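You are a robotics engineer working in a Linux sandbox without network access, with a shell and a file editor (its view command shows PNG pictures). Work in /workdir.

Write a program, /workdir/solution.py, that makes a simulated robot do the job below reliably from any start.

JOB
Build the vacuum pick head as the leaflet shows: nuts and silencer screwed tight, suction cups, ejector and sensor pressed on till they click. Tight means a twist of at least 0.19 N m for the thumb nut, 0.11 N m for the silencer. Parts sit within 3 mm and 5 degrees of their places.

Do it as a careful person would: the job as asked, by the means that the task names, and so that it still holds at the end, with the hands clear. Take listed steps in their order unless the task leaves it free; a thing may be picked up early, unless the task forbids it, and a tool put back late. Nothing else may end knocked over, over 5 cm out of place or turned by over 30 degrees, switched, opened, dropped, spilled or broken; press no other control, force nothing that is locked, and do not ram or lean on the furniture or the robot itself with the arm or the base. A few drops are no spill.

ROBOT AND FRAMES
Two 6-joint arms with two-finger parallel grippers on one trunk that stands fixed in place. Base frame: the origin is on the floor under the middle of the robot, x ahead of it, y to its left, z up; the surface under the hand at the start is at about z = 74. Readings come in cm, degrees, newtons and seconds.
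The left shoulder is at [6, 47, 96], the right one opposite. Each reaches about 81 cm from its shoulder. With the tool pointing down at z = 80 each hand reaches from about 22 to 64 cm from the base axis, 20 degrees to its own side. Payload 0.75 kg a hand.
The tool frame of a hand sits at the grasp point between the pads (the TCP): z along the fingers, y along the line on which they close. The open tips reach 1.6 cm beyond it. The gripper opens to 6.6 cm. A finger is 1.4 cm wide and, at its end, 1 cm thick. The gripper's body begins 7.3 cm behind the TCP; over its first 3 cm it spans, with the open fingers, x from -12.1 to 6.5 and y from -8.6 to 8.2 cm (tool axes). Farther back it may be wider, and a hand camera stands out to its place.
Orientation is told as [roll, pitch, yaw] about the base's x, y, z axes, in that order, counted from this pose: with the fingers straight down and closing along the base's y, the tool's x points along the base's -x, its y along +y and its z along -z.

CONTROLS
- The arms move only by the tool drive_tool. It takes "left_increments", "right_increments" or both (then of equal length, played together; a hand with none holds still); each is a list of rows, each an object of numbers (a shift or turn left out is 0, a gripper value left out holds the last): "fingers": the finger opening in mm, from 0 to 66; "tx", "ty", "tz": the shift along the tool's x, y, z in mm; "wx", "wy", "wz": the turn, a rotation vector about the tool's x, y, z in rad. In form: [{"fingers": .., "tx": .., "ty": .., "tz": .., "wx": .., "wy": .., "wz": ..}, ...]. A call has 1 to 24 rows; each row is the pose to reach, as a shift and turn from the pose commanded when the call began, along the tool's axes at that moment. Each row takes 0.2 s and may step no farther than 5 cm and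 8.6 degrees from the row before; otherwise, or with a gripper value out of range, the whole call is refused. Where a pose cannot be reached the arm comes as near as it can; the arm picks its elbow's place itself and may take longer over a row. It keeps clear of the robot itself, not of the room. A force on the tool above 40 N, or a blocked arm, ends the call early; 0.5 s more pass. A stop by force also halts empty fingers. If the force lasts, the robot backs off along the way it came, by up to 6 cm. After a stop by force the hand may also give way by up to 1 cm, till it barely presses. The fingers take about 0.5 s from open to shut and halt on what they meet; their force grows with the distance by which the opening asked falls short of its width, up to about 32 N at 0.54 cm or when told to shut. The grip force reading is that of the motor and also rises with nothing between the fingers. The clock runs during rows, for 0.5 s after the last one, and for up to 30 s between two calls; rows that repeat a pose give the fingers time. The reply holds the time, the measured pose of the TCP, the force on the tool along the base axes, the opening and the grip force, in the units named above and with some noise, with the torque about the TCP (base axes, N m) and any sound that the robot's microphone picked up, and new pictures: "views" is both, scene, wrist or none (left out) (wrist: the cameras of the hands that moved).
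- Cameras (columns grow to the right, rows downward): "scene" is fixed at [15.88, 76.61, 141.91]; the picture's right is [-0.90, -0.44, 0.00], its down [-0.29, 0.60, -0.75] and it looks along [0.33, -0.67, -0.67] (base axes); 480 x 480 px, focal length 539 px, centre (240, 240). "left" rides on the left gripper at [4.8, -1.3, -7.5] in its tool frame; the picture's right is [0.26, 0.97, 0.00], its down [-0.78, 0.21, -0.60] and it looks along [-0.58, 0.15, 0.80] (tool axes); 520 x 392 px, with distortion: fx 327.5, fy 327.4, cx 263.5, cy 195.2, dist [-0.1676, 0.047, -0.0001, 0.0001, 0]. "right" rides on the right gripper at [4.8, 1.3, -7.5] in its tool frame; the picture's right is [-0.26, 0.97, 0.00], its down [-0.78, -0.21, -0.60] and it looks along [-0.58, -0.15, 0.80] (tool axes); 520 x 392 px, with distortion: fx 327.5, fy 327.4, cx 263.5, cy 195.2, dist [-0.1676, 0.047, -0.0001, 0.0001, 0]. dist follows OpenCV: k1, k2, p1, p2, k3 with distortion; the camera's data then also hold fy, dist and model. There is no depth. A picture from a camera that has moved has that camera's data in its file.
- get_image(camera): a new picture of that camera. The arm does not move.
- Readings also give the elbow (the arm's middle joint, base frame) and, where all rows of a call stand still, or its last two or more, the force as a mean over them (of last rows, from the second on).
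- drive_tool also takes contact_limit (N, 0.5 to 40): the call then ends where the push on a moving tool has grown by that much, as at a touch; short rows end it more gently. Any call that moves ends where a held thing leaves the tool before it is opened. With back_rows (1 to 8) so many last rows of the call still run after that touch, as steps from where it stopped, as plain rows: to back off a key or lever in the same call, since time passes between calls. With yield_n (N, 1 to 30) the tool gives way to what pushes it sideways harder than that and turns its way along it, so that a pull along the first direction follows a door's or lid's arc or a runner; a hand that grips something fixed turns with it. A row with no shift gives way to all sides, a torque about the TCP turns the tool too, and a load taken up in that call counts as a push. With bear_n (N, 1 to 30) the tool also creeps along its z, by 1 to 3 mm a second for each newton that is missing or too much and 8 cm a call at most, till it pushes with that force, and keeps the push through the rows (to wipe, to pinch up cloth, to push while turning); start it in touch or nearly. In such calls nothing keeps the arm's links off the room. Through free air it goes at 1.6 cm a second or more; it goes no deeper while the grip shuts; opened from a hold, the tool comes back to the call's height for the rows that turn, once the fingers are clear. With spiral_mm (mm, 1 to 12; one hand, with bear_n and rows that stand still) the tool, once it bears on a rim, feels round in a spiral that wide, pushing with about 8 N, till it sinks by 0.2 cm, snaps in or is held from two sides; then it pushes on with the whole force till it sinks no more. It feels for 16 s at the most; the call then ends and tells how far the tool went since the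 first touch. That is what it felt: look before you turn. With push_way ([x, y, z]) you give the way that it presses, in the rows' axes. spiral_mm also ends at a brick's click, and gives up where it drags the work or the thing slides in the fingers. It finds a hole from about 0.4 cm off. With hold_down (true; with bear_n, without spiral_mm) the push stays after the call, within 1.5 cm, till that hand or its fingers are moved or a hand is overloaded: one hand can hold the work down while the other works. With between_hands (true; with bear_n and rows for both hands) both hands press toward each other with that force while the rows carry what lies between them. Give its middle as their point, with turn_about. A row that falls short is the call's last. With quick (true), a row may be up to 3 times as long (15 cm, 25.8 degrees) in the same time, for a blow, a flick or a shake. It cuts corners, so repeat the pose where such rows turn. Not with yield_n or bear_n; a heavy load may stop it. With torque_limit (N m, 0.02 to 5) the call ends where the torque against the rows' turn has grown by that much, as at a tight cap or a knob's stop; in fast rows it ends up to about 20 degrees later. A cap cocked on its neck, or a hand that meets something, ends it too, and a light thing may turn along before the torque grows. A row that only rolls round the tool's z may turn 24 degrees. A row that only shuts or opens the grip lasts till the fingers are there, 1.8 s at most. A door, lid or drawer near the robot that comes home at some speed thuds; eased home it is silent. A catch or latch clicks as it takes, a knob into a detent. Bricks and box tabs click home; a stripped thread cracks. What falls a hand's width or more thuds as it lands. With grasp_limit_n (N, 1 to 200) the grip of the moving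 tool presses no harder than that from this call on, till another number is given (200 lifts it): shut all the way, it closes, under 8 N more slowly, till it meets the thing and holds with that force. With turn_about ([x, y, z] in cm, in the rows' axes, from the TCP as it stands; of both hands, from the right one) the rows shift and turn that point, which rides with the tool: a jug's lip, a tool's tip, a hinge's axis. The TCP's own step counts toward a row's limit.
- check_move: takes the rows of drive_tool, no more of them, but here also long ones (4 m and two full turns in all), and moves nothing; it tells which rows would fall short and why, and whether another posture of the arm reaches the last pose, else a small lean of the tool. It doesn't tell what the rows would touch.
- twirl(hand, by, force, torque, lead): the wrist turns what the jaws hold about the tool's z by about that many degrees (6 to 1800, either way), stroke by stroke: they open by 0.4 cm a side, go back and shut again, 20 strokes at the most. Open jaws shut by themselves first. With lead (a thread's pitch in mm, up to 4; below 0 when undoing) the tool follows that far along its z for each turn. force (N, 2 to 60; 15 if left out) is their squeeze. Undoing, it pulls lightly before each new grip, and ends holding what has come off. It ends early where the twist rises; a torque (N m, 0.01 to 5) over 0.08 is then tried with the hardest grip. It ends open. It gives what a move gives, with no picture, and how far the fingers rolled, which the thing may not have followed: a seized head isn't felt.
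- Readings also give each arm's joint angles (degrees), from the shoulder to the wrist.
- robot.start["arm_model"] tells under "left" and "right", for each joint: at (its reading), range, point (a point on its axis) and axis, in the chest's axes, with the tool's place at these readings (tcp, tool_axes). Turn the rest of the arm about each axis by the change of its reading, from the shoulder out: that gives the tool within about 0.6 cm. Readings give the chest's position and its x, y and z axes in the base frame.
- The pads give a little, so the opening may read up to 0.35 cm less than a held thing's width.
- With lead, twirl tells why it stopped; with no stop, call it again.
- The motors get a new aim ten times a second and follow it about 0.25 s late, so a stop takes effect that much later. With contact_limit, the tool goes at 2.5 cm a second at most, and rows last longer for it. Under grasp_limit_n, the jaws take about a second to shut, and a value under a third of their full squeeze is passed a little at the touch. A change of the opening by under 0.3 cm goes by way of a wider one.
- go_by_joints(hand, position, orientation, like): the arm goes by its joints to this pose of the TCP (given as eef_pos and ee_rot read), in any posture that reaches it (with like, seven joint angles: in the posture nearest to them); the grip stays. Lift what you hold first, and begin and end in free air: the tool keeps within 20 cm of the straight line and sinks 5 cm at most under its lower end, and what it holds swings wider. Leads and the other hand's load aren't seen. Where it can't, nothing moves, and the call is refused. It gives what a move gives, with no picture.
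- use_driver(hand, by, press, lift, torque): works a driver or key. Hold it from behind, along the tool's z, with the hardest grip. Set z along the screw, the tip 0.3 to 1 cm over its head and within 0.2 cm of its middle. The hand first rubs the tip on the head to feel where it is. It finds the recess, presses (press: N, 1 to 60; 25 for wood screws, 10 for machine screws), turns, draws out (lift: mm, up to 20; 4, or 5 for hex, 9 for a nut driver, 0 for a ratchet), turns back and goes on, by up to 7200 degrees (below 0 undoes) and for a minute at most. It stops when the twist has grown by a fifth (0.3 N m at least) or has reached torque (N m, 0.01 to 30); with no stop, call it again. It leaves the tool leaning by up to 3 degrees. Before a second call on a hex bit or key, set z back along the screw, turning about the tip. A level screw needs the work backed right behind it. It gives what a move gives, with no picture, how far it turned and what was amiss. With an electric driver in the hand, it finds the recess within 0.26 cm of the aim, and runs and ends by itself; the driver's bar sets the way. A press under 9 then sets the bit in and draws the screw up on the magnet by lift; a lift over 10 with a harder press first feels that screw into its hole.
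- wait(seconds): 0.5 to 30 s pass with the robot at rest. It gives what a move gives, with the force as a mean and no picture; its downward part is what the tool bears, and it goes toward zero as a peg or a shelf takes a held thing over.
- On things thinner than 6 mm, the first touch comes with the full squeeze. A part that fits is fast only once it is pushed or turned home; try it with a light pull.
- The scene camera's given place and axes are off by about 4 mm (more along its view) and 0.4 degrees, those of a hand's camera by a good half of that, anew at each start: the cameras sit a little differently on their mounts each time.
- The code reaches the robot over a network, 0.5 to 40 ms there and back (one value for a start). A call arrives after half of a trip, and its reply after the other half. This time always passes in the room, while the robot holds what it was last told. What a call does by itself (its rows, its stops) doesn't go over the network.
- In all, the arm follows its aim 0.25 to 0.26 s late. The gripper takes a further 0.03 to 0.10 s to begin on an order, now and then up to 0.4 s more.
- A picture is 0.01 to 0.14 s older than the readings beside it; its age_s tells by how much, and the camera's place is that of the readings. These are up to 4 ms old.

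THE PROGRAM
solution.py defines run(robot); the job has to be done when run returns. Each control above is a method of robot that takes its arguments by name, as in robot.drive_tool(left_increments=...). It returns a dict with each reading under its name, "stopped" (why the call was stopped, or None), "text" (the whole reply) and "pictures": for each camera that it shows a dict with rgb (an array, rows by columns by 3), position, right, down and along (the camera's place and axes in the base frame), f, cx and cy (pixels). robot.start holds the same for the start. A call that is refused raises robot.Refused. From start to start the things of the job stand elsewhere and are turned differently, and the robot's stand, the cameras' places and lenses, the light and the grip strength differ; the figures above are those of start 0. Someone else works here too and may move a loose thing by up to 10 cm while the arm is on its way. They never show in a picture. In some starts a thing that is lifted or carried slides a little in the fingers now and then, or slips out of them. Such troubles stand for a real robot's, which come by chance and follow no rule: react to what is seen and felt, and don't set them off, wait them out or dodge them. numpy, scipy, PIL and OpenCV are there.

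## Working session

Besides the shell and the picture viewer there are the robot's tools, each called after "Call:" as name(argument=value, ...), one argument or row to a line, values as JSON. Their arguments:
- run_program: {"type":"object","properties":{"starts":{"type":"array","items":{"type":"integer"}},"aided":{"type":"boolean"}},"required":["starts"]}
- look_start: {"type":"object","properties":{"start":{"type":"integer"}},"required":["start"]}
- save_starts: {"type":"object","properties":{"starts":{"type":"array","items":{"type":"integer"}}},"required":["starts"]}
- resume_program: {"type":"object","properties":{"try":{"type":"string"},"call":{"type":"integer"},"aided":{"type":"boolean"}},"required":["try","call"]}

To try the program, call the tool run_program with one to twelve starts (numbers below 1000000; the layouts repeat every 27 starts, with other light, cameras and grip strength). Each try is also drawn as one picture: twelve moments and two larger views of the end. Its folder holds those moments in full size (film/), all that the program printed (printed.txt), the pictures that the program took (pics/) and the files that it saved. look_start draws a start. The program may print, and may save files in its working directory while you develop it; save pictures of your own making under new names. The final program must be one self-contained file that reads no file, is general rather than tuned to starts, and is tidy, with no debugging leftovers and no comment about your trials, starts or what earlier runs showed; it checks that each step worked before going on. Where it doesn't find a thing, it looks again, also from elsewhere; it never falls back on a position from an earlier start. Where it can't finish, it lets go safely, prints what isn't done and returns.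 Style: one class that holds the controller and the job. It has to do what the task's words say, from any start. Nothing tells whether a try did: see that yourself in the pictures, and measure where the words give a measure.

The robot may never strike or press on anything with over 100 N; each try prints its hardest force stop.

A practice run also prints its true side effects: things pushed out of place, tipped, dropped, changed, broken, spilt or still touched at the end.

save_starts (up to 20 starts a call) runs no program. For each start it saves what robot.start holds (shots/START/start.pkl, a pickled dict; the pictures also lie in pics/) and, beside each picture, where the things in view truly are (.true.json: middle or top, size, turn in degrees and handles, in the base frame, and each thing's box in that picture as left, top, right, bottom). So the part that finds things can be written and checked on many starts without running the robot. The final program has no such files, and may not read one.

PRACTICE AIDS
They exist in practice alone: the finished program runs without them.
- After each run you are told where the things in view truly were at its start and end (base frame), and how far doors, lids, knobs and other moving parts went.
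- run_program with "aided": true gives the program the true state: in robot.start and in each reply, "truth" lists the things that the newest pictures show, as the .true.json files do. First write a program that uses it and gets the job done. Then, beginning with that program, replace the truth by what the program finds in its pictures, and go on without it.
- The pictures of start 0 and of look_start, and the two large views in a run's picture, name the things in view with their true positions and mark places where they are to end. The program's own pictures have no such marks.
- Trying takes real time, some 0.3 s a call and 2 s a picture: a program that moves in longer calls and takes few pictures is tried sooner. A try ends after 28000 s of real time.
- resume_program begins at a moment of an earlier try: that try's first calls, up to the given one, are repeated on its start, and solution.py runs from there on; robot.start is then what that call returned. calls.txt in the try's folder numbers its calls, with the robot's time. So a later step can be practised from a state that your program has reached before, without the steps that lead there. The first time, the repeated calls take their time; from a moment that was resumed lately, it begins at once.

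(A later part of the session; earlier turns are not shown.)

```bash
cd /workdir && cat src/c_scene.py src/z_dev.py
```

```text
# ---------------------------------------------------------------------------- finding things

MAP_LOW, MAP_HIGH, MAP_STEP = np.array([4.0, -78.0]), np.array([98.0, 78.0]), 0.4
FLAT = firmness((0.05 * DEG, 0.05 * DEG, 4 * DEG), (1.0, 1.0, 0.03))


def map_points():
    axes = [np.arange(low, high, MAP_STEP) for low, high in zip(MAP_LOW, MAP_HIGH)]
    return np.stack(np.meshgrid(*axes, [TABLE], indexing="ij"), -1)[:, :, 0]


def mosaic(shots, z):
    """A map of the level z, each place from the camera most nearly over it, and where it is known."""
    points = map_points()
    rgb, nearest = np.zeros(points.shape, np.float32), np.full(points.shape[:2], np.inf)
    for shot in shots:
        view, known = top_view(shot, MAP_LOW, MAP_HIGH, z, MAP_STEP)
        away = np.where(known, norm(points[..., :2] - shot.camera[:2, 3]), np.inf)
        rgb[away < nearest] = view[away < nearest]
        nearest = np.minimum(nearest, away)
    return rgb, nearest < np.inf


def hues(rgb):
    """Brightness, and how green, how red and how yellow the colours are beside the table's."""
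    light = rgb.mean(-1)
    red, green, blue = np.moveaxis(rgb, -1, 0) / (light + 0.15)
    return light, green - np.maximum(red, blue), red - green, np.minimum(red, green) - blue


def outside(box, x, y):
    """How far places lie outside a box, seen from above."""
    (left, near, _), (right, far, _) = box
    return np.maximum(np.maximum(left - x, x - right), np.maximum(near - y, y - far))


def over(box, points, margin=0.0):
    return outside(box, points[..., 0], points[..., 1]) < -margin


def ringed(distance):
    """A pattern that asks for a feature within a shape, and for its lack round it."""
    return (distance < 0) - 0.7 * ((distance > 0.3) & (distance < 1.8))


def search_map(features, pattern, half, yaws, allowed=True):
    """The flat pose at which a pattern(x, y) best fits maps of features, and its merit up to 1."""
    cells = int(half / MAP_STEP)
    grid = MAP_STEP * np.moveaxis(np.mgrid[-cells:cells + 1, -cells:cells + 1], 0, -1)
    features = np.pad(np.dstack(features).astype(np.float32), ((cells,), (cells,), (0,)))
    best = (-np.inf, None)
    for yaw in yaws:
        weights = np.dstack(pattern(*np.moveaxis(grid @ turn(z=yaw)[:2, :2], -1, 0)))
        weights = (weights / np.abs(weights).sum()).astype(np.float32)
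        merits = np.where(allowed, cv2.matchTemplate(features, weights, cv2.TM_CCORR), -1)
        cell = np.unravel_index(merits.argmax(), merits.shape)
        if merits[cell] > best[0]:
            best = merits[cell], flat_pose(*(MAP_LOW + MAP_STEP * np.array(cell)), yaw)
    return best[1], best[0]


def search_body(shots, centre, radius, yaws, covered=False):
    """The flat pose near centre that best explains the blue and the black, and its merit.

    covered tells that the strip lies on the blue bar.
    """
    rgb, known = mosaic(shots, TABLE + 2.3)
    light = rgb.mean(2)
    tint = (rgb[..., 2] - rgb[..., 0]) / (3 * light + 0.3)
    blue = tint - np.median(np.append(tint[known & (light > 0.7)], 0)) > 0.075
    dark = ~blue & (light < 0.7)

    def pattern(x, y):
        bar = outside(BAR, x, y)
        return [(bar < 0) * np.where(covered & (bar < -0.5), -0.2, 1) - 0.3 * (abs(bar - 1.4) < 0.6),
                0.4 * (outside(BLOCK, x, y) < 0)]

    return search_map([(2 * blue - 1) * known, (2 * dark - 1) * known], pattern, 16, yaws,
                      norm(map_points()[..., :2] - centre[:2]) < radius)


def view_cost(shot, point):
    """The camera's distance from a point, and much more where it is partly hidden."""
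    ring = pixels_of(shot, point + hole(0, 0, 0, 2.2, 8)[0])
    return norm(shot.camera[:3, 3] - point) + 200 * (sample(shot.hidden, ring[None], 1) > 0).mean()


def nearest_shots(shots, point, count):
    """The best few views of a point."""
    costs = [view_cost(shot, point) for shot in shots]
    return [shots[i] for i in np.argsort(costs)[:count] if costs[i] <= max(90, min(costs))]


def fullest_shots(shots, points, count):
    """The few shots that show most of a large thing's points."""
    shares = [(sample(shot.hidden, pixels_of(shot, points)[None], 1) == 0).mean() for shot in shots]
    return [shots[i] for i in np.argsort(shares)[::-1][:count] if shares[i] >= 0.5 * max(shares)]


def find_table(shots):
    """The box of the table's top, as far back as the arms have work to do."""
    rgb, known = mosaic(shots, TABLE)
    light = np.ma.array(rgb.mean(2), mask=~known)
    x, y = map_points()[:, 0, 0], map_points()[0, :, 1]
    ahead = np.ma.median(light[:, np.abs(y) < 45], axis=1).filled(0)
    rise = (ahead[2:] - ahead[:-2]) * (x[1:-1] < 34) * (ahead[2:] > 0.7)
    near = x[1:-1][rise.argmax()]
    beside = np.ma.median(light[(x > near + 2) & (x < 80)], axis=0).filled(0) < 0.55
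    return ((near, y[beside & (y < -45)].max(initial=-65), 0),
            (79.0, y[beside & (y > 45)].min(initial=65), 0))


def find_leaflet(shots):
    """The leaflet, by the foot of its cream board; its frame lies at the middle of that foot."""
    rgb, known = mosaic(shots, TABLE)
    light, _, _, yellow = hues(rgb)
    cream = (light > 0.8) & (yellow > 0.035) & (yellow < 0.3)
    foot = ((-21, 0, 0), (21, 9, 0))

    def pattern(x, y):
        return [(y < 2.5) * ringed(outside(foot, x, y)) + 0.2 * (outside(foot, x, y) < 0)]

    pose, merit = search_map([(2 * cream - 1) * known], pattern, 24, np.arange(-125, -54) * DEG,
                             map_points()[..., 0] > 50)
    return Thing(LEAFLET, pose, merit)


def find_stand(shots, kind, table, others):
    """A dark stand of this kind: the likeliest dark patches are tried till its edges fit one."""
    shots = [masked(shot, others) for shot in shots]
    rgb, known = mosaic(shots, TABLE + 0.8)
    known &= over(table, map_points()) & (np.ptp(rgb, axis=2) < 0.2)
    tried, found = np.zeros_like(known), []

    def pattern(x, y):
        return [ringed(np.min([outside(box, x, y) for box in kind.boxes], 0))]

    for level in (0.66, 0.66, 0.8, 0.8, 0.55):
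        dark = np.clip((level - rgb.mean(2)) / 0.08, -1, 1) * known
        pose, _ = search_map([dark], pattern, 13, np.arange(-180, 0, 4) * DEG, ~tried)
        views = nearest_shots(shots, pose[:3, 3], 2)
        for yaw in (0, np.pi):
            fit = fit_thing(views, kind, pose @ turn(z=yaw), FLAT, (12, 8, 5, 3, 2))
            found.append(Thing(kind, fit.pose, fit.share))
        if max(map(merit_of, found)) > 0.8:
            break
        tried = (level == 0.66) & (norm(map_points() - pose[:3, 3]) < 5) & ~tried.any()
    return max(found, key=merit_of)


def find_strip(shots, table, others):
    """The strip: the likeliest pale bars are tried till its edges and holes fit one."""
    rgb, known = mosaic([masked(shot, others) for shot in shots], TABLE + 1.5)
    known &= over(table, map_points())
    light, _, _, yellow = hues(rgb)
    around = cv2.medianBlur(np.uint8(100 * np.where(known, light, 1).clip(0.8, 2.5)), 31) / 100
    pale = np.clip(8 * (light - around - 0.03) + 12 * np.clip(yellow - 0.03, -0.02, 0.05), -1, 1)
    found = []

    def pattern(x, y):
        return [ringed(outside(STRIP_BOX, x, y))]

    while len(found) < 4 and max(map(merit_of, found), default=0) < 0.7:
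        pose, _ = search_map([pale * known], pattern, 16, np.arange(0, 180, 2) * DEG)
        views = {id(shot): shot for x in (-9, 0, 9)
                 for shot in nearest_shots(shots, carry(pose, (x, 0, 1)), 2)}
        found.append(fitted_strip(list(views.values()), pose))
        pale[over(STRIP_BOX, carry(inverse(pose), map_points()))] = -1
    return max(found, key=merit_of)


def fitted_strip(shots, guess):
    """The strip about there: on the table, on its rest, or askew between the two."""
    flat, found = flat_pose(*guess[:2, 3], bearing(guess[:3, 0])), []
    for z, roll in ((0, 0), (1.2, 0), (0.65, 28), (0.65, -28)):
        prior = firmness(((3 if roll else 0.1) * DEG, 3 * DEG, 5 * DEG), (1.0, 1.0, 0.3))
        fit = fit_thing(shots, STRIP, flat @ shift(z=z) @ turn(roll * DEG), prior, (12, 8, 5, 3, 2))
        sunk = TABLE - (fit.pose[2, 3] if not roll else lowest_point(STRIP, fit.pose))
        pose = shift(z=sunk * (sunk > -0.3)) @ fit.pose
        found.append(Thing(STRIP, pose, fit.share - 0.05 * bool(roll)))
    return max(found, key=merit_of)


def lowest_point(kind, pose):
    if kind.profile:
        return carry(pose, rings_of(kind)[0])[:, 2].min()
    return min(carry(pose, corners_of(block(*box)))[:, 2].min() for box in kind.boxes)


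def attitudes(kind, spins):
    """The ways a part may stand or lie, upright first, each turned in so many steps."""
    spins = [turn(z=2 * np.pi * i / spins) for i in range(spins)]
    standing = spins[:1] if kind.profile else spins[:len(spins) // 2]
    rolls = [np.eye(4)] + [turn(z=np.pi / 2)] * (not kind.profile)
    return (standing + [spin @ turn(np.pi) for spin in standing]
            + [spin @ turn(tilt * DEG) @ roll for spin in spins for tilt in kind.lying
               for roll in rolls])


def resting(kind, attitude, place, floor):
    """The pose of a part in this attitude with its middle over the place."""
    pose = shift(*place[:2]) @ attitude @ inverse(kind.solids[0].pose)
    return shift(z=floor - lowest_point(kind, pose)) @ pose


def floors_at(supports, place, margin):
    """The levels that a part may stand on at about this place."""
    floors = [(TABLE, -np.inf)]
    for thing in supports:
        x, y, _ = carry(inverse(thing.pose), place)
        floors += [(thing.pose[2, 3] + box[1][2], outside(box, x, y)) for box in thing.kind.boxes]
    lowest = max(z for z, apart in floors if apart < -margin)
    return [z for z, apart in floors if apart < margin and z >= lowest]


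def oddity(part, supports):
    """How much less likely this pose of a part is than standing upright."""
    tilt = angle_between(part.pose[:3, 2], UP) / DEG
    lowest = lowest_point(part.kind, part.pose)
    afloat = min(abs(lowest - floor) for floor in floors_at(supports, middle_of(part), 0.7))
    askew = min(abs(tilt - usual) for usual in (0, 180) + part.kind.lying)
    return 0.12 * (tilt > 10) + 0.4 * max(afloat - 0.15, 0) + 0.01 * max(askew - 8, 0)


def recognise(shots, kind, sighting, supports):
    """The pose of a part of this kind that best explains what is seen along a line of sight.

    sighting(z) gives the place where that line crosses the level z.
    """
    reach = min(0.9 * shots[0].lens[0] / norm(shots[0].camera[:3, 3] - sighting(TABLE)), 16)
    spot = kind.solids[0].pose[:3, 3] + kind.plug / 2 * UP

    def fitted(guess, reaches):
        standing = abs(guess[2, 2]) > 0.99
        tilt = 0.2 * DEG if standing else 3 * DEG
        prior = firmness((tilt, tilt, 20 * DEG), (1, 1, 0.05 if standing else 0.1))
        fit = fit_thing(shots, kind, guess, about(guess, carry(guess, spot), prior), reaches)
        return Thing(kind, fit.pose, fit.share - oddity(Thing(kind, fit.pose), supports))

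    found, usual = [], attitudes(kind, 12)
    between = [turn(z=15 * DEG) @ attitude for attitude in usual if abs(attitude[2, 2]) < 0.99]
    for i, attitude in enumerate(usual + between * (kind is not NUT)):
        if attitude[2, 2] < 0.99 and max(map(merit_of, found)) > (0.8 if i < len(usual) else 0.62):
            break
        for floor in floors_at(supports, sighting(TABLE + 1.8), 1.5):
            guess = resting(kind, attitude, (0, 0), floor)
            for share in (0, 0.45, 0.9) if abs(attitude[2, 2]) > 0.99 else (0,):
                seen = carry(guess, spot) + share * kind.solids[0].half[2] * UP
                found.append(fitted(shift(*sighting(seen[2]) - seen) @ guess,
                                    (reach, reach * 0.7, reach * 0.4, 3, 2)))
    found += [fitted(part.pose, (reach * 0.6, reach * 0.4, 3, 2))
              for part in sorted(found, key=merit_of)[-3:] if part.merit < 0.85]
    return max(found, key=merit_of)


def blobs_of(mask, scale, least):
    """The middles of the patches that have about a part's size."""
    mask = cv2.morphologyEx(mask.astype(np.uint8), cv2.MORPH_CLOSE, np.ones((5, 5), np.uint8))
    _, _, stats, middles = cv2.connectedComponentsWithStats(mask)
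    return [middle for area, middle in zip(stats[1:, cv2.CC_STAT_AREA], middles[1:])
            if least < area / scale[int(middle[1]), int(middle[0])] ** 2 < 30]


def bores_in(shot, light, free):
    """Pixels that are dark amid an even, lighter ring of a nut's size."""
    soft = cv2.GaussianBlur(light, (0, 0), 1.0)
    darkest = (soft == cv2.erode(soft, np.ones((7, 7), np.uint8))) & free
    darkest &= cv2.morphologyEx(soft, cv2.MORPH_BLACKHAT, np.ones((21, 21), np.uint8)) > 0.08
    pixels = np.argwhere(darkest)[:, ::-1]
    if not len(pixels):
        return []
    rings = on_level(shot, pixels, TABLE + 1.6)[:, None] + hole(0, 0, 0, 0.8, 12)[0]
    around = np.sort(sample(light, pixels_of(shot, rings)), 1)
    dimmest, brightest, inside = around[:, 1], around[:, -2], light[darkest]
    return pixels[(inside < 0.85 * dimmest) & (dimmest > 0.6)
                  & (brightest - dimmest < 0.8 * (dimmest - inside))]


def open_ground(shot, known, area):
    """Which pixels show the area and nothing known, and the pixels to a cm there."""
    eye = shot.camera[:3, 3]
    rays = on_level(shot, np.dstack(np.indices(shot.hidden.shape)[::-1]), TABLE + 1) - eye
    within = over(area, eye + rays) | over(area, eye + rays * (1 + 2.5 / rays[..., 2:]))
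    scale = shot.lens[0] / norm(rays)
    return within & (scale > 5) & (masked(shot, known, 3).hidden == 0), scale


def telltale_spots(known, area, shot):
    """Pixels that show the colour or the bore of a part, each with the kinds that it may be."""
    light, green, red, yellow = hues(cv2.GaussianBlur(shot.rgb, (0, 0), 0.8))
    untinted = [thing for thing in known if thing.kind in (BODY, STRIP)]
    free, scale = open_ground(shot, [thing for thing in known if thing not in untinted], area)
    tints = ((green > 0.14, (CUP,)), (red > 0.4, (EJECTOR,)),
             ((yellow > 0.22) & (red < 0.4) & (green < 0.1), (STEM, SENSOR)))
    spots = [(pixel, kinds) for mask, kinds in tints for pixel in blobs_of(mask & free, scale, 0.8)]
    free &= grown(np.any([mask for mask, _ in tints], 0).astype(np.uint8), 4) == 0
    free &= masked(shot, untinted, 3).hidden == 0
    cream = free & (yellow > 0.04) & (light > 0.6)
    spots += [(pixel, (SILENCER,)) for pixel in blobs_of(cream, scale, 1.5)]
    return spots + [(pixel, (NUT,)) for pixel in bores_in(shot, light, free)]


def strange_spots(known, trays, area, kinds, shot):
    """Pixels amid edges that nothing known explains, as places to look for these kinds."""
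    posts = [Thing(replace(tray.kind, solids=tray.kind.solids[1:]), tray.pose) for tray in trays]
    free, scale = open_ground(shot, known + posts, area)
    covered = silhouettes(shot, trays)
    free &= (grown(covered, 5) & grown(1 - covered, 9)) == 0
    slope = np.hypot(*np.gradient(cv2.GaussianBlur(shot.rgb.mean(2), (0, 0), 1.0)))
    return [(pixel, kinds) for pixel in blobs_of(free & (slope > 0.03), scale, 2.0)]


def find_parts(shots, spots_in, supports):
    """The small loose parts at the spots that spots_in(shot) gives, the likeliest first."""
    def awkwardness(spot):
        shot, pixel, kinds = spot
        return NUT in kinds, view_cost(shot, on_level(shot, pixel, TABLE + 1.5))

    parts, spots = [], [(shot, *spot) for shot in shots for spot in spots_in(shot)]
    for shot, pixel, kinds in sorted(spots, key=awkwardness):
        line = np.array([on_level(shot, pixel, TABLE + z) for z in np.arange(0.5, 4.6, 0.5)])
        if room_at([part for part in parts if part.merit > 0.55], line).min() > 0.5:
            others = [view for view in nearest_shots(shots, line[2], 2) if view is not shot]
            sighting = partial(on_level, shot, pixel)
            parts.append(max((recognise([shot] + others[:1], kind, sighting, supports)
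                              for kind in kinds), key=merit_of))
    parts.sort(key=merit_of, reverse=True)
    return [part for i, part in enumerate(parts) if room_at(parts[:i], middle_of(part)) > 0.5]


def count_of(kind, things):
    return sum(thing.kind is kind for thing in things)


# ============================================================================ development only
import pickle as _pk, time as _time, os as _os, traceback as _tb
cv2.setNumThreads(1)
_N = [0]; _TRUTH = [None]
_TXT = open("notes.txt", "w")
np.set_printoptions(linewidth=300, suppress=True, precision=2)
def note(*a):
    print(f"[{_N[0]}]", *(round(float(x), 2) if isinstance(x, (float, np.floating)) else x for x in a), file=_TXT, flush=True)
class _Recorder:
    def __init__(s, robot):
        s._r = robot; s.start = robot.start; s.Refused = robot.Refused; s.keep("start", {}, robot.start)
    def keep(s, n, k, o):
        o = dict(o)
        if o.get("truth") is not None and o.get("pictures"): _TRUTH[0] = o["truth"]
        if o.get("pictures"):
            o["pictures"] = {c: {**p, "rgb": cv2.imencode(".png", p["rgb"], [cv2.IMWRITE_PNG_COMPRESSION, 1])[1]} for c, p in o["pictures"].items()}
        with open("log.pk", "ab") as f: _pk.dump((n, k, o), f)
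    def __getattr__(s, n):
        def f(**k):
            o = getattr(s._r, n)(**k); _N[0] += 1; s.keep(n, k, o)
            if o.get("stopped") and "torque grew" not in o["stopped"]: note("STOP", n, o["stopped"][:150])
            if "out of reach" in o["text"]: note("REACH", [l[-90:] for l in o["text"].splitlines() if "out of reach" in l])
            h = [l for l in o["text"].splitlines() if "heard" in l and "snap" not in l]
            if h: note("SOUND", h)
            return o
        return f
_NAME = {'stem': 'brass stem', 'cup': 'suction cup', 'nut': 'thumb nut', 'ejector': 'ejector cartridge', 'sensor': 'vacuum sensor', 'strip': 'retaining strip', 'body': 'pick head body', 'leaflet': 'pick head leaflet'}
def _true(name, p):
    return min([t for t in _TRUTH[0] or [] if t["name"] == _NAME.get(name, name)], key=lambda t: norm(np.subtract(t["centre"], p)), default=None)
def report(b, things=None):
    out = []
    for t in (b.fixtures + b.loose if things is None else things):
        m = middle_of(t); tilt = angle_between(t.pose[:3, 2], UP) / DEG
        out.append("%s(%.0f,%.0f,%.1f%s m%.2f)" % (t.kind.name[:3], m[0], m[1], t.pose[2, 3] - TABLE, " t%.0f" % tilt if tilt > 2 else "", t.merit))
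    return " ".join(out)
def describe(part, move):
    T = grasps_of(part.kind)[0][move.grasp, move.spin]; W = part.pose @ T
    return "%s cost %.1f lean %.0f/%.0f grip %s -> %s" % (move.hand, move.cost, np.degrees(np.arccos(-T[2, 2])), np.degrees(np.arccos(np.clip(-W[2, 2], -1, 1))), T[:3, 3], "seat" if move.rest is None else "%s %.1f" % (move.rest[:3, 3], move.rest[2, 2]))
def truth_in_tool(b, hand, part):
    pose = b.tool(hand) @ part.pose if isinstance(part, Load) else part.pose
    m = middle_of(Thing(part.kind, pose)); t = _true(part.kind.name, m)
    return "" if t is None else "true-est %s tilt %s/%.0f" % (t["centre"] - m, t["tilt"], angle_between(pose[:3, 2], UP) / DEG)
_BIAS = [np.zeros(3)]
def mark_bias(b, seat):
    """true minus estimated place of the load's foot, relative to the seat, at the last picture"""
    _BIAS[0] = np.zeros(3) * np.nan
    pose = b.tool(b.load.hand) @ b.load.pose; m = middle_of(Thing(seat.kind, pose))
    t = _true(seat.kind.name, m); B = _true("body", (0, 0, 0))
    if t is None or B is None: return
    true_seat = (flat_pose(*B["centre"][:2], B["yaw"] * DEG) @ seat.pose)[:3, 3]
    _BIAS[0] = (t["centre"] - m) - (true_seat - (b.body @ seat.pose)[:3, 3])
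def true_miss(b, seat):
    return "TRUE %s" % ((b.tool(b.load.hand) @ b.load.pose)[:3, 3] - (b.body @ seat.pose)[:3, 3] + _BIAS[0] - seat.travel * UP)
def truth_on_body(b, part, fresh=False):
    if not fresh: return ""
    t = _true(part.kind.name, middle_of(part)); B = _true("body", (0, 0, 0))
    if t is None or B is None: return ""
    return "true %s tilt %s yaw %.0f" % (carry(inverse(flat_pose(*B["centre"][:2], B["yaw"] * DEG)), t["centre"]), t["tilt"], (t["yaw"] - B["yaw"]) % 360)
_KINDS = {k: v for k, v in globals().items() if isinstance(v, Kind)}
def _plain(x):
    if isinstance(x, Kind): return {"__kind": [k for k, v in _KINDS.items() if v is x][0]}
    if isinstance(x, Seat): return {"__seat": SEATS.index(x)}
    if hasattr(x, "__dataclass_fields__"): return {"__cls": type(x).__name__, **{k: _plain(v) for k, v in x.__dict__.items()}}
    if type(x) is dict: return {k: _plain(v) for k, v in x.items() if k not in ("pictures",)}
    if type(x) in (list, tuple): return type(x)(_plain(v) for v in x)
    return x
def _rich(x):
    if type(x) is dict:
        if "__kind" in x: return _KINDS[x["__kind"]]
        if "__seat" in x: return SEATS[x["__seat"]]
        d = {k: _rich(v) for k, v in x.items() if k != "__cls"}
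        if "__cls" in x:
            o = object.__new__(globals()[x["__cls"]]); o.__dict__.update(d); return o
        return d
    if type(x) in (list, tuple): return type(x)(_rich(v) for v in x)
    return x
def checkpoint(b, name):
    _pk.dump(_plain({k: v for k, v in b.__dict__.items() if k != "robot"}), open(f"ck_{name}.pkl", "wb")); note("CK", name, "clock", b.state["clock"], "cpu %.0f" % _time.process_time())
def restore(robot, path):
    b = object.__new__(PickHeadBuilder); b.__dict__.update(_rich(_pk.load(open(path, "rb")))); b.robot = robot
    return b
_run = run
def run(robot):
    t = _time.time()
    try: _run(_Recorder(robot))
    except Exception:
        note(_tb.format_exc()); print(_tb.format_exc()[-400:])
    note("real %.0f s, cpu %.0f s" % (_time.time() - t, _time.process_time()))
```

```bash
cd /workdir && cat src/d_ctrl.py
```

```text
# ---------------------------------------------------------------------------- controller and job

# Rows of x, y on the hand's own side, height over the table, yaw and lean.
OVERVIEW = ((22, 48, 30, 0, -10), (22, 28, 30, 0, -10), (22, 8, 30, 0, -10), (40, 6, 25, -15, 10),
            (48, 20, 25, 0, 10), (50, 44, 25, 0, 10))
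BODY_TURNS = (0, -8, 8, -16, 16, -24, 24, -36, 36, -50, 50, -65, 65, -80, 80)
STROKE = 150 * DEG
# Where a part is tried on its seat after each look: outward from the shoulder, and across.
PECKS = (((0, 0), (-0.17, 0), (0.17, 0)), ((0, 0), (0, 0.17), (0, -0.17)),
         ((0, 0), (-0.3, 0.14), (0.3, -0.14), (-0.3, -0.14), (0.3, 0.14)))


class Unfinished(Exception):
    """The job cannot go on."""


class Setback(Exception):
    """One attempt at a step has failed; the step may be tried again."""


@dataclass
class Load:
    """A part in a hand: its pose in the tool's axes, and that pose as the camera last saw it."""
    hand: str
    kind: Kind
    width: float
    pose: np.ndarray
    seen: np.ndarray


@dataclass
class Move:
    """How a part is to be taken, and the rest that it goes to, unless it goes to its seat."""
    cost: float
    hand: str
    grasp: int
    spin: int
    rest: np.ndarray


class PickHeadBuilder:
    """Calibrates both arms on the body, finds the parts and mounts them in the leaflet's order."""

    def __init__(self, robot):
        self.robot = robot
        self.state = dict(robot.start)
        self.random = np.random.default_rng(0)
        self.shoulder = {hand: np.add(robot.start["chest position"],
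                                      robot.start["arm_model"][hand]["point"][1])
                         for hand in HANDS}
        self.aim = {hand: self.resting_aim(hand) for hand in HANDS}
        self.stated_mount = {
            hand: inverse(self.reading(hand)) @ self.stated_camera(robot.start["pictures"][hand])
            for hand in HANDS}
        self.mount = dict(self.stated_mount)
        self.offsets = {hand: np.zeros(6) for hand in HANDS}
        self.grey = {name: self.table_grey(picture["rgb"])
                     for name, picture in robot.start["pictures"].items()}
        self.lens, self.blind = {}, {}
        for hand in HANDS:
            shot = self.shot_from(hand, robot.start["pictures"][hand])
            self.lens[hand], self.blind[hand] = shot.lens, grown(shot.hidden, 6)
            cv2.rectangle(self.blind[hand], (0, 0), shot.hidden.shape[::-1], 1, 30)
        self.body = None
        self.table = ((20.0, -65.0, 0.0), (79.0, 65.0, 0.0))
        self.fixtures = [Thing(UNSEEN, flat_pose(60, 0, -90 * DEG))]
        self.loose = []
        self.begun, self.filled, self.pushed, self.finished = [], [], [], []
        self.load = None
        self.opening = {hand: self.gap(hand) for hand in HANDS}
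        self.sounds = ""
        self.surveys = self.patience = 0
        self.trouble = None

    # ------------------------------------------------------------------------ readings

    def call(self, control, **arguments):
        reply = getattr(self.robot, control)(**arguments)
        self.state.update(reply)
        self.sounds += "".join(line for line in reply["text"].splitlines() if "heard" in line)
        return reply

    def reading(self, hand):
        """The tool's pose as the motors tell it."""
        pose = shift(*self.state[hand + "_eef_pos"])
        pose[:3, :3] = Rotation.from_euler("xyz", self.state[hand + "_ee_rot"], True).as_matrix()
        return pose @ TOOL_DOWN

    def resting_aim(self, hand):
        """The likely command of an arm at rest: the pose read, less the arm's sag."""
        joints = arm_joints(self.shoulder[hand], self.reading(hand))
        return arm_chain(self.shoulder[hand], joints - (0, 0.72 * DEG, 0, 0, 0, 0))[0]

    def joints(self, hand):
        angles = np.delete(self.state[hand + "_joint angles"], 2) * DEG
        angles[[0, 3, 5]] *= -SIDE[hand]
        return angles

    def gap(self, hand):
        return self.state[hand + "_finger_gap"]

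    def corrected(self, hand, joints, reading):
        """The true pose of the tool for this reading."""
        true, read = (arm_chain(self.shoulder[hand], joints + extra)[0]
                      for extra in (self.offsets[hand], 0))
        return true @ inverse(read) @ reading

    def tool(self, hand):
        return self.corrected(hand, self.joints(hand), self.reading(hand))

    def joints_for(self, hand, tools):
        """What the joints read when the tool truly has this pose, or these poses."""
        return arm_joints(self.shoulder[hand], tools) - self.offsets[hand]

    def posture_cost(self, hand, tools):
        """How awkward tool poses are for an arm; infinite where it does not reach them."""
        joints = self.joints_for(hand, tools)
        _, _, elbow, roll, pitch, spin = np.moveaxis(joints, -1, 0) / DEG
        spare = np.minimum(joints - JOINT_LOW, JOINT_HIGH - joints).min(-1) / DEG
        lean = 1 + tools[..., 2, 2]
        cost = (4 * lean + 25 * excess(lean, 0.45) + (excess(52, elbow) / 20) ** 2
                + (excess(32, pitch) / 14) ** 2 + (excess(np.abs(roll), 30) / 50) ** 2
                + (spin / 250) ** 2 + excess(3, spare))
        return np.where((spare > 0) & (lean < 0.6), cost, np.inf)

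    # ------------------------------------------------------------------------ pictures

    @staticmethod
    def stated_camera(picture):
        pose = shift(*picture["position"])
        axes = np.array([picture[axis] for axis in ("right", "down", "along")]).T
        pose[:3, :3] = Rotation.from_matrix(axes).as_matrix()
        return pose

    @staticmethod
    def table_grey(rgb):
        """The commonest colour among a picture's brighter pixels."""
        colours = rgb[::4, ::4].reshape(-1, 3).astype(float)
        colours = colours[colours.mean(1) > 0.55 * np.percentile(colours.mean(1), 90)]
        grey = np.median(colours, 0)
        for width in (40, 25, 15, 15):
            weights = np.exp(-(norm(colours - grey) / width) ** 2) + 1e-12
            grey = weights @ colours / weights.sum()
        return grey

    def shot_from(self, name, picture):
        rgb = (picture["rgb"] / self.grey[name]).astype(np.float32)
        lens = (picture["f"], picture.get("fy", picture["f"]), picture["cx"], picture["cy"],
                *picture.get("dist", (0, 0))[:2])
        if name not in HANDS:
            return Shot(rgb, lens, self.stated_camera(picture), np.zeros(rgb.shape[:2], np.uint8))
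        hidden = finger_mask(lens, rgb.shape[:2], self.mount[name], self.gap(name), 2)
        return Shot(rgb, lens, self.tool(name) @ self.mount[name], hidden, name,
                    self.joints(name), self.reading(name), self.gap(name))

    def look(self, name):
        return self.shot_from(name, self.call("get_image", camera=name)["pictures"][name])

    # ------------------------------------------------------------------------ motion

    def send(self, hand, steps, fingers, **options):
        """Commands these small motions from the present aim, one a row."""
        rows = [dict(zip(("wx", "wy", "wz", "tx", "ty", "tz"),
                         map(float, step * np.array([1, 1, 1, 10, 10, 10])))) for step in steps]
        if fingers is not None:
            rows[0]["fingers"] = float(np.clip(10 * fingers, 0, 66))
            self.opening[hand] = fingers or self.opening[hand]
        try:
            reply = self.call("drive_tool", **{hand + "_increments": rows}, **options)
        except self.robot.Refused as refusal:
            raise Setback(f"a move was refused: {refusal}") from refusal
        if "hand out of reach" in reply["text"] and not reply["stopped"]:
            reply = dict(reply, stopped="a pose is out of reach")
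        if not reply["stopped"]:
            self.aim[hand] = self.aim[hand] @ motion(steps[-1])
        elif "commanded pose is now the measured one" in reply["stopped"]:
            self.aim[hand] = self.reading(hand)
        else:
            self.aim[hand] = self.resting_aim(hand)
        return reply

    def drive(self, hand, aims, fingers=None, **options):
        """Commands these poses, one a row; returns the reply of the last call."""
        for first in range(0, len(aims), 20):
            steps = [vector_of(inverse(self.aim[hand]) @ aim) for aim in aims[first:first + 20]]
            reply = self.send(hand, steps, fingers, **options)
            if reply["stopped"]:
                break
        return reply

    def roll(self, hand, angle, **options):
        """Turns the last joint alone to this angle."""
        way = angle - arm_joints(self.shoulder[hand], self.aim[hand])[5]
        angles = np.r_[np.linspace(0, way, 2 + int(abs(way) / (23.5 * DEG)))[1:], way]
        return self.send(hand, np.outer(angles, (0, 0, 1, 0, 0, 0)), None, **options)

    def follow(self, hand, path, pace=4.0, rest=1, push=None, **options):
        """Leads the joints along a path of readings, at pace cm a row, allowing for friction.

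        With push, a force in base axes, the commands end as far beyond the path as gives that
        force. Without, the way is free, and what the joints miss corrects the known command.
        """
        shoulder = self.shoulder[hand]
        place, command = self.joints_for(hand, self.tool(hand)), arm_joints(shoulder, self.aim[hand])
        stations, moved = [command], np.zeros(6, bool)
        for goal in path:
            moving = np.abs(goal - place) > SMALLEST_TRIM
            command = np.where(moving, goal + joint_lead(goal, goal > place), command)
            place, moved = np.where(moving, goal, place), moved | moving
            stations.append(command)
        if push is not None:
            stations.append(command + self.levers(hand)[3:].T @ push / JOINT_STIFFNESS)
        reply = self.drive(hand, self.rows_along(hand, stations, pace, rest), **options)
        if push is None and not reply["stopped"]:
            miss = self.joints_for(hand, self.tool(hand)) - place
            miss -= 0.6 * np.clip(miss, -JOINT_SCATTER, JOINT_SCATTER)
            self.aim[hand] = arm_chain(shoulder, command + miss * moved)[0]
        return reply

    def rows_along(self, hand, stations, pace, rest):
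        """Poses along a path of joint commands, no farther apart than a row may step."""
        dense = np.concatenate([np.linspace(a, b, 2 + int(np.abs(b - a).max() / (1.0 * DEG)))[1:]
                                for a, b in zip(stations, stations[1:])])
        poses = [self.aim[hand]] + [arm_chain(self.shoulder[hand], joints)[0] for joints in dense]
        rows = [poses[0]]
        for pose, following in zip(poses[1:], poses[2:]):
            step = inverse(rows[-1]) @ following
            if norm(step[:3, 3]) > pace or np.trace(step) < 2 + 2 * np.cos(8.3 * DEG):
                rows.append(pose)
        return rows[1:] + [poses[-1]] * (1 + rest)

    def slide(self, hand, tool, pace=2.0, **options):
        """Moves the tool straight to a nearby pose."""
        start = self.tool(hand)
        whole = vector_of(inverse(start) @ tool)
        count = 1 + int(max(norm(whole[3:]) / 1.5, norm(whole[:3]) / (6 * DEG)))
        path = self.joints_for(hand, np.array([start @ motion(whole * (i + 1) / count)
                                               for i in range(count)]))
        if np.isnan(path).any():
            raise Setback("a pose is out of reach")
        return self.follow(hand, path, pace, **options)

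    def settle(self, hand, tool, across=0.06, upright=0.2, tries=6):
        """Trims the joints till the tool truly rests at the pose.

        Once height and lean are right, only the joints with little friction are used.
        """
        for attempt in range(tries + 1):
            now = self.tool(hand)
            miss = np.r_[vector_of(tool @ inverse(now))[:3], tool[:3, 3] - now[:3, 3]]
            roughly = abs(miss[5]) < upright and norm(miss[:2]) < 1.1 * DEG
            if roughly and norm(miss[3:5]) < across and abs(miss[2]) < (0.2 + 3 * across) * DEG:
                return True
            if attempt == tries:
                return False
            place = self.joints_for(hand, now)
            free, rows = ([0, 4, 5], [2, 3, 4]) if roughly else (list(range(6)),) * 2
            change = np.zeros(6)
            change[free] = np.linalg.solve(self.levers(hand)[np.ix_(rows, free)], miss[rows])
            if not np.abs(change).max() < 12 * DEG:
                raise Setback("the arm does not come to its pose")
            if self.follow(hand, [place + change], 2.0, 0)["stopped"]:
                return False

    def reach(self, hand, tool, across, upright, tries=3, pace=2.0):
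        """Brings the tool straight to a nearby pose in free air, and trims it there."""
        stopped = self.slide(hand, tool, pace)["stopped"]
        if not stopped:
            self.settle(hand, tool, across, upright, tries)
        if stopped or norm((tool - self.tool(hand))[:3, 3]) > 0.8:
            raise Setback("the hand did not get to its place")

    def descend(self, hand, tool, across):
        """Comes down to a pose close over something, in steps that cannot overshoot it."""
        for height in (1.5, 0.6):
            if self.tool(hand)[2, 3] > tool[2, 3] + height + 0.5:
                self.slide(hand, shift(z=height) @ tool)
        self.reach(hand, tool, across, 0.25)

    def bear_down(self, hand, force):
        """Presses down harder by this force, without a move aside."""
        return self.follow(hand, [], 0.3, 2, -force * UP)

    def wiggle(self, hand, size):
        """Stirs and twists the tool about its place, by the joints that have little friction."""
        angles = np.arange(1, 17) * np.pi / 4
        ways = size * np.c_[3 * DEG * np.sin(1.5 * angles), np.cos(angles), np.sin(angles)]
        joints = np.tile(arm_joints(self.shoulder[hand], self.aim[hand]), (18, 1))
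        joints[:16, [0, 4, 5]] += np.linalg.solve(self.levers(hand)[2:5, [0, 4, 5]], ways.T).T
        return self.drive(hand, [arm_chain(self.shoulder[hand], row)[0] for row in joints])

    def levers(self, hand):
        """The tool's small motion about its own place for a radian of each joint, as columns."""
        tool, screws = arm_chain(self.shoulder[hand], self.joints(hand) + self.offsets[hand])
        return adjoint(shift(*-tool[:3, 3])) @ screws

    def relax(self, hand):
        """Commands the pose that the arm has, so that it presses on nothing."""
        joints = self.joints_for(hand, self.tool(hand))
        sag = (0, 0.28 * (joint_lead(joints, True) + joint_lead(joints, False))[1], 0.14 * DEG, 0, 0, 0)
        stations = [arm_joints(self.shoulder[hand], self.aim[hand]), joints + sag]
        self.drive(hand, self.rows_along(hand, stations, 1.0, 0))

    def set_fingers(self, hand, gap, squeeze=200):
        return self.drive(hand, [self.aim[hand]] * 2, fingers=gap, grasp_limit_n=squeeze)

    def way_is_clear(self, hand, tools):
        """Whether a path soon rises above the parts, and keeps off all that is known."""
        load = () if self.load is None or self.load.hand != hand else points_of(self.load)
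        places = tools[:, :3, 3]
        for things, wanted, slope in (([], 9.5, 0.6), (self.things(), 2.5, 0.2)):
            room = gripper_room(tools, min(self.gap(hand), 4), 6.6 if self.load is None
                                else self.gap(hand), things, wanted, load)
            ends = [room[end] + slope * norm((places - places[end])[:, :2]) for end in (0, -1)]
            if (room < np.minimum(np.minimum(*ends), wanted) - 0.5).any():
                return False
        return True

    def swing_to(self, hand, tool, **options):
        """Moves the tool to a pose by the joints, the shoulder lifting it as far as is needed."""
        shoulder, offsets = self.shoulder[hand], self.offsets[hand]
        start, end = self.joints_for(hand, np.array([self.tool(hand), tool]))
        if np.isnan(end).any():
            raise Setback("a pose is out of reach")
        lifts = sorted(product((0, 5, 10, 16, 24, 34), repeat=2), key=sum)
        for first, last in DEG * np.multiply.outer(lifts, (0, -1, 0, 0, 0, 0)):
            path = [start, start + first, end + last, end]
            joints = np.concatenate([np.linspace(a, b, 2 + int(np.abs(b - a).max() / (3 * DEG)))
                                     for a, b in zip(path, path[1:])])
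            if self.way_is_clear(hand, np.array([arm_chain(shoulder, row + offsets)[0]
                                                 for row in joints])):
                break
        else:
            note("no clear way")  #D
            path = [start, start + first / 2, end + last / 2, end]
        reply = self.follow(hand, path[1:], **options)
        if reply["stopped"]:
            raise Setback("the arm was stopped on its way: " + reply["stopped"])

    def park(self, hand):
        """Takes a hand out of the other one's way, over its own side of the table."""
        rest = leaning_tool(*self.shoulder[hand][:2] + (24, 0), TABLE + 26)
        if norm(self.tool(hand)[:3, 3] - rest[:3, 3]) > 4:
            self.swing_to(hand, rest)

    def travel(self, hand, tool, **options):
        self.park(HANDS[1 - HANDS.index(hand)])
        self.swing_to(hand, tool, **options)

    # ------------------------------------------------------------------------ vantage points

    def vantages(self, hand, points, distances, count):
        """Tool poses in free air that show the points; their lines of sight, shares and costs."""
        target, draw = points.mean(0), partial(self.random.uniform, size=count)
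        angles = np.c_[draw(-180, 180), draw(0, 55), draw(-180, 180)]
        tools = np.tile(np.eye(4), (count, 1, 1))
        tools[:, :3, :3] = Rotation.from_euler("ZYZ", angles, True).as_matrix() @ TOOL_DOWN[:3, :3]
        lines = unit(sight_lines(self.lens[hand], np.c_[draw(215, 305), draw(70, 230)]))
        lines = np.einsum("nij,nj->ni", (tools @ self.mount[hand])[:, :3, :3], lines)
        tools[:, :3, 3] = (target - lines * draw(*distances)[:, None]
                           - (tools @ self.mount[hand])[:, :3, 3])
        costs = self.posture_cost(hand, tools)
        good = np.flatnonzero(np.isfinite(costs) & (lines[:, 2] < -0.55))[:200]
        good = good[(gripper_room(tools[good], 4.0, 6.6, self.things(), 3.0) > 2.5)
                    & (tools[good, 2, 3] > TABLE + 8.5)]
        cameras = tools[good] @ self.mount[hand]
        pixels = project(self.lens[hand], carry_all(np.linalg.inv(cameras), points))
        shares = (sample(self.blind[hand], pixels, 1) == 0).mean(1) if len(good) else good
        return tools[good], lines[good], shares, costs[good]

    def view(self, points, distances, earlier=(), slope=60 * DEG, hands=HANDS):
        """Takes a picture of the points from about this slope, and unlike the earlier ones."""
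        target, choices = points.mean(0), []
        for hand in [shot.hand for shot in earlier[:1]] or hands:
            tools, lines, shares, costs = self.vantages(hand, points, distances, 2500)
            blocked = room_at(self.things(), target - lines[:, None] * np.arange(3.5, 12)[:, None], 1.0)
            costs += 8 * (1 - shares) + 3 * (1 - blocked.min(1)).clip(0, 1)
            costs += 2.5 * np.abs(np.arcsin(-lines[:, 2]) - slope)
            costs += 0.6 * np.abs(self.joints_for(hand, tools) - self.joints(hand)).max(1)
            for shot in earlier:
                costs += 7 * excess(0.6, norm(lines - unit(target - shot.camera[:3, 3])))
            choices += [(cost, hand, tool) for cost, tool in zip(costs, tools)]
        if not choices:
            raise Setback("a place cannot be looked at")
        _, hand, tool = min(choices, key=lambda choice: choice[0])
        self.travel(hand, tool, fingers=6.6)
        return self.look(hand)

    def views(self, points, distances):
        first = self.view(points, distances)
        return [first, self.view(points, distances, [first])]

    # ------------------------------------------------------------------------ calibration

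    def calibration_slopes(self, hand, joints, body):
        """How the body's pose, as seen, changes with joint offsets, camera mount and body."""
        tool, screws = arm_chain(self.shoulder[hand], joints + self.offsets[hand])
        slopes = np.zeros((6, 27))
        first = 12 * HANDS.index(hand)
        slopes[:, first:first + 6] = -adjoint(inverse(body)) @ screws
        slopes[:, first + 6:first + 12] = -adjoint(inverse(body) @ tool @ self.mount[hand])
        slopes[2:5, 24:] = np.eye(3)
        return slopes

    def solve_calibration(self, views, finger_fits):
        """Fits joint offsets, camera mounts and the body's place to all views of the body.

        Returns the covariance of the result and each view's misfit.
        """
        joint_prior = np.diag(1 / (np.array([1.5, 1.0, 1.5, 3.0, 3.0, 3.0]) * DEG) ** 2)
        mount_prior = firmness(0.25 * DEG, (0.15, 0.15, 0.35))
        for _ in range(8):
            information, pull, misfits = np.zeros((27, 27)), np.zeros(27), []
            information[24:, 24:] = np.diag([10, 0.05, 0.05])
            for first, hand in zip((0, 12), HANDS):
                arm, mount = slice(first, first + 6), slice(first + 6, first + 12)
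                information[arm, arm] += joint_prior
                pull[arm] -= joint_prior @ self.offsets[hand]
                ties = [(self.stated_mount[hand], mount_prior)] + finger_fits[hand]
                for target, weight in ties:
                    information[mount, mount] += weight
                    pull[mount] += weight @ vector_of(inverse(self.mount[hand]) @ target)
            for shot, local, weight in views:
                camera = self.corrected(shot.hand, shot.joints, shot.reading) @ self.mount[shot.hand]
                miss = vector_of(inverse(self.body) @ camera @ local)
                slopes = self.calibration_slopes(shot.hand, shot.joints, self.body)
                misfits.append(np.sqrt(miss @ weight @ miss / 6))
                weight = weight / (1 + (misfits[-1] / 3) ** 2)
                information += slopes.T @ weight @ slopes
                pull += slopes.T @ weight @ miss
            change = np.linalg.solve(information, pull)
            for first, hand in zip((0, 12), HANDS):
                self.offsets[hand] = self.offsets[hand] + change[first:first + 6]
                self.mount[hand] = self.mount[hand] @ motion(change[first + 6:first + 12])
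            self.body = self.body @ motion(np.r_[0, 0, change[24:], 0])
        return np.linalg.inv(information), np.array(misfits)

    def fit_fingers(self, shot):
        """The camera's mount as the outline of the fingers shows it, and its information."""
        bare = replace(shot, camera=np.eye(4), hidden=np.zeros_like(shot.hidden))
        fit = fit_model([bare], finger_edges, inverse(self.mount[shot.hand]),
                        firmness(0.3 * DEG, 0.4), (14, 8, 4, 2, 2))
        if fit.share < 0.6:
            return []
        spread = np.linalg.inv(fit.information + firmness(5 * DEG, 5.0))
        spread += np.linalg.inv(firmness(0.5 * DEG, 0.04))
        to_camera = adjoint(fit.pose)
        return [(inverse(fit.pose), np.linalg.inv(to_camera @ spread @ to_camera.T))]

    def sight_body(self, shot, spread, search):
        """The body's pose in the axes of a camera known only to this spread, and its weight."""
        camera = self.corrected(shot.hand, shot.joints, shot.reading) @ self.mount[shot.hand]
        shots, guess = [replace(shot, camera=camera)], self.body
        if search:
            yaws = bearing(self.body[:3, 0]) + np.arange(-12, 13, 3) * DEG
            guess, _ = search_body(shots, self.body[:3, 3], 12, yaws)
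        prior = np.linalg.inv(spread + np.linalg.inv(firmness(1 * DEG, 1.0 if search else 0.3)))
        fit = fit_model(shots, partial(body_edges, details=False), guess, prior, (16, 10, 6, 4))
        fit = fit_model(shots, body_edges, fit.pose, firmness(10 * DEG, 5.0), (5, 3, 2, 2))
        if fit.share < 0.6 or fit.count < 100:
            return []
        local = inverse(camera) @ fit.pose
        to_body = adjoint(inverse(local))
        spread = to_body @ np.linalg.inv(firmness(0.06 * DEG, 0.03)) @ to_body.T
        spread += 2 * np.linalg.inv(fit.information + firmness(10 * DEG, 5.0))
        return [(shot, local, np.linalg.inv(spread))]

    def locate_body(self, shots):
        """Finds the body roughly; tells whether the shots show it."""
        body, merit = search_body(shots, (45, 0), 36, np.arange(0, 360, 6) * DEG)
        note("body", body[:2, 3], bearing(body[:3, 0]) / DEG, merit)  #D
        self.body = body if merit > 0.45 else None
        return merit > 0.45

    def calibrate(self):
        """Learns how far the joints' readings and the cameras' stated places are off."""
        shots, views, finger_fits = [], [], {hand: [] for hand in HANDS}
        covariance, _ = self.solve_calibration(views, finger_fits)
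        for hand in sorted(HANDS, key=lambda name: -SIDE[name] * self.body[1, 3]):
            for _ in range(14):
                good = sum(shot.hand == hand for shot, _, _ in views)
                tools, _, shares, costs = self.vantages(hand, self.outline(), (24, 46), 6000)
                tools = tools[(shares >= min(0.9, shares.max(initial=0))) & (costs < 4)]
                if good == 7 or not len(tools):
                    break
                slopes = [self.calibration_slopes(hand, joints, self.body)
                          for joints in self.joints_for(hand, tools)]
                spreads = [slope @ covariance @ slope.T for slope in slopes]
                gains = np.linalg.slogdet(np.eye(6) + firmness(0.15 * DEG, 0.06) @ spreads)[1]
                choice = np.argmax(gains - 0.04 * norm(tools[:, :3, 3] - self.body[:3, 3]))
                self.travel(hand, tools[choice], fingers=6.6 if good < 5 else 4.0)
                shots.append(self.look(hand))
                finger_fits[hand] += self.fit_fingers(shots[-1])
                views += self.sight_body(shots[-1], spreads[choice], True)
                covariance, _ = self.solve_calibration(views, finger_fits)
        views = [view for shot in shots for view in self.sight_body(shot, np.zeros((6, 6)), False)]
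        _, misfits = self.solve_calibration(views, finger_fits)
        note("calibrated", len(shots), misfits, self.body[:2, 3], bearing(self.body[:3, 0]) / DEG, [self.offsets[h] / DEG for h in HANDS])  #D
        return all(sum(misfit < 3.5 for (shot, _, _), misfit in zip(views, misfits)
                       if shot.hand == hand) >= 5 for hand in HANDS)
```

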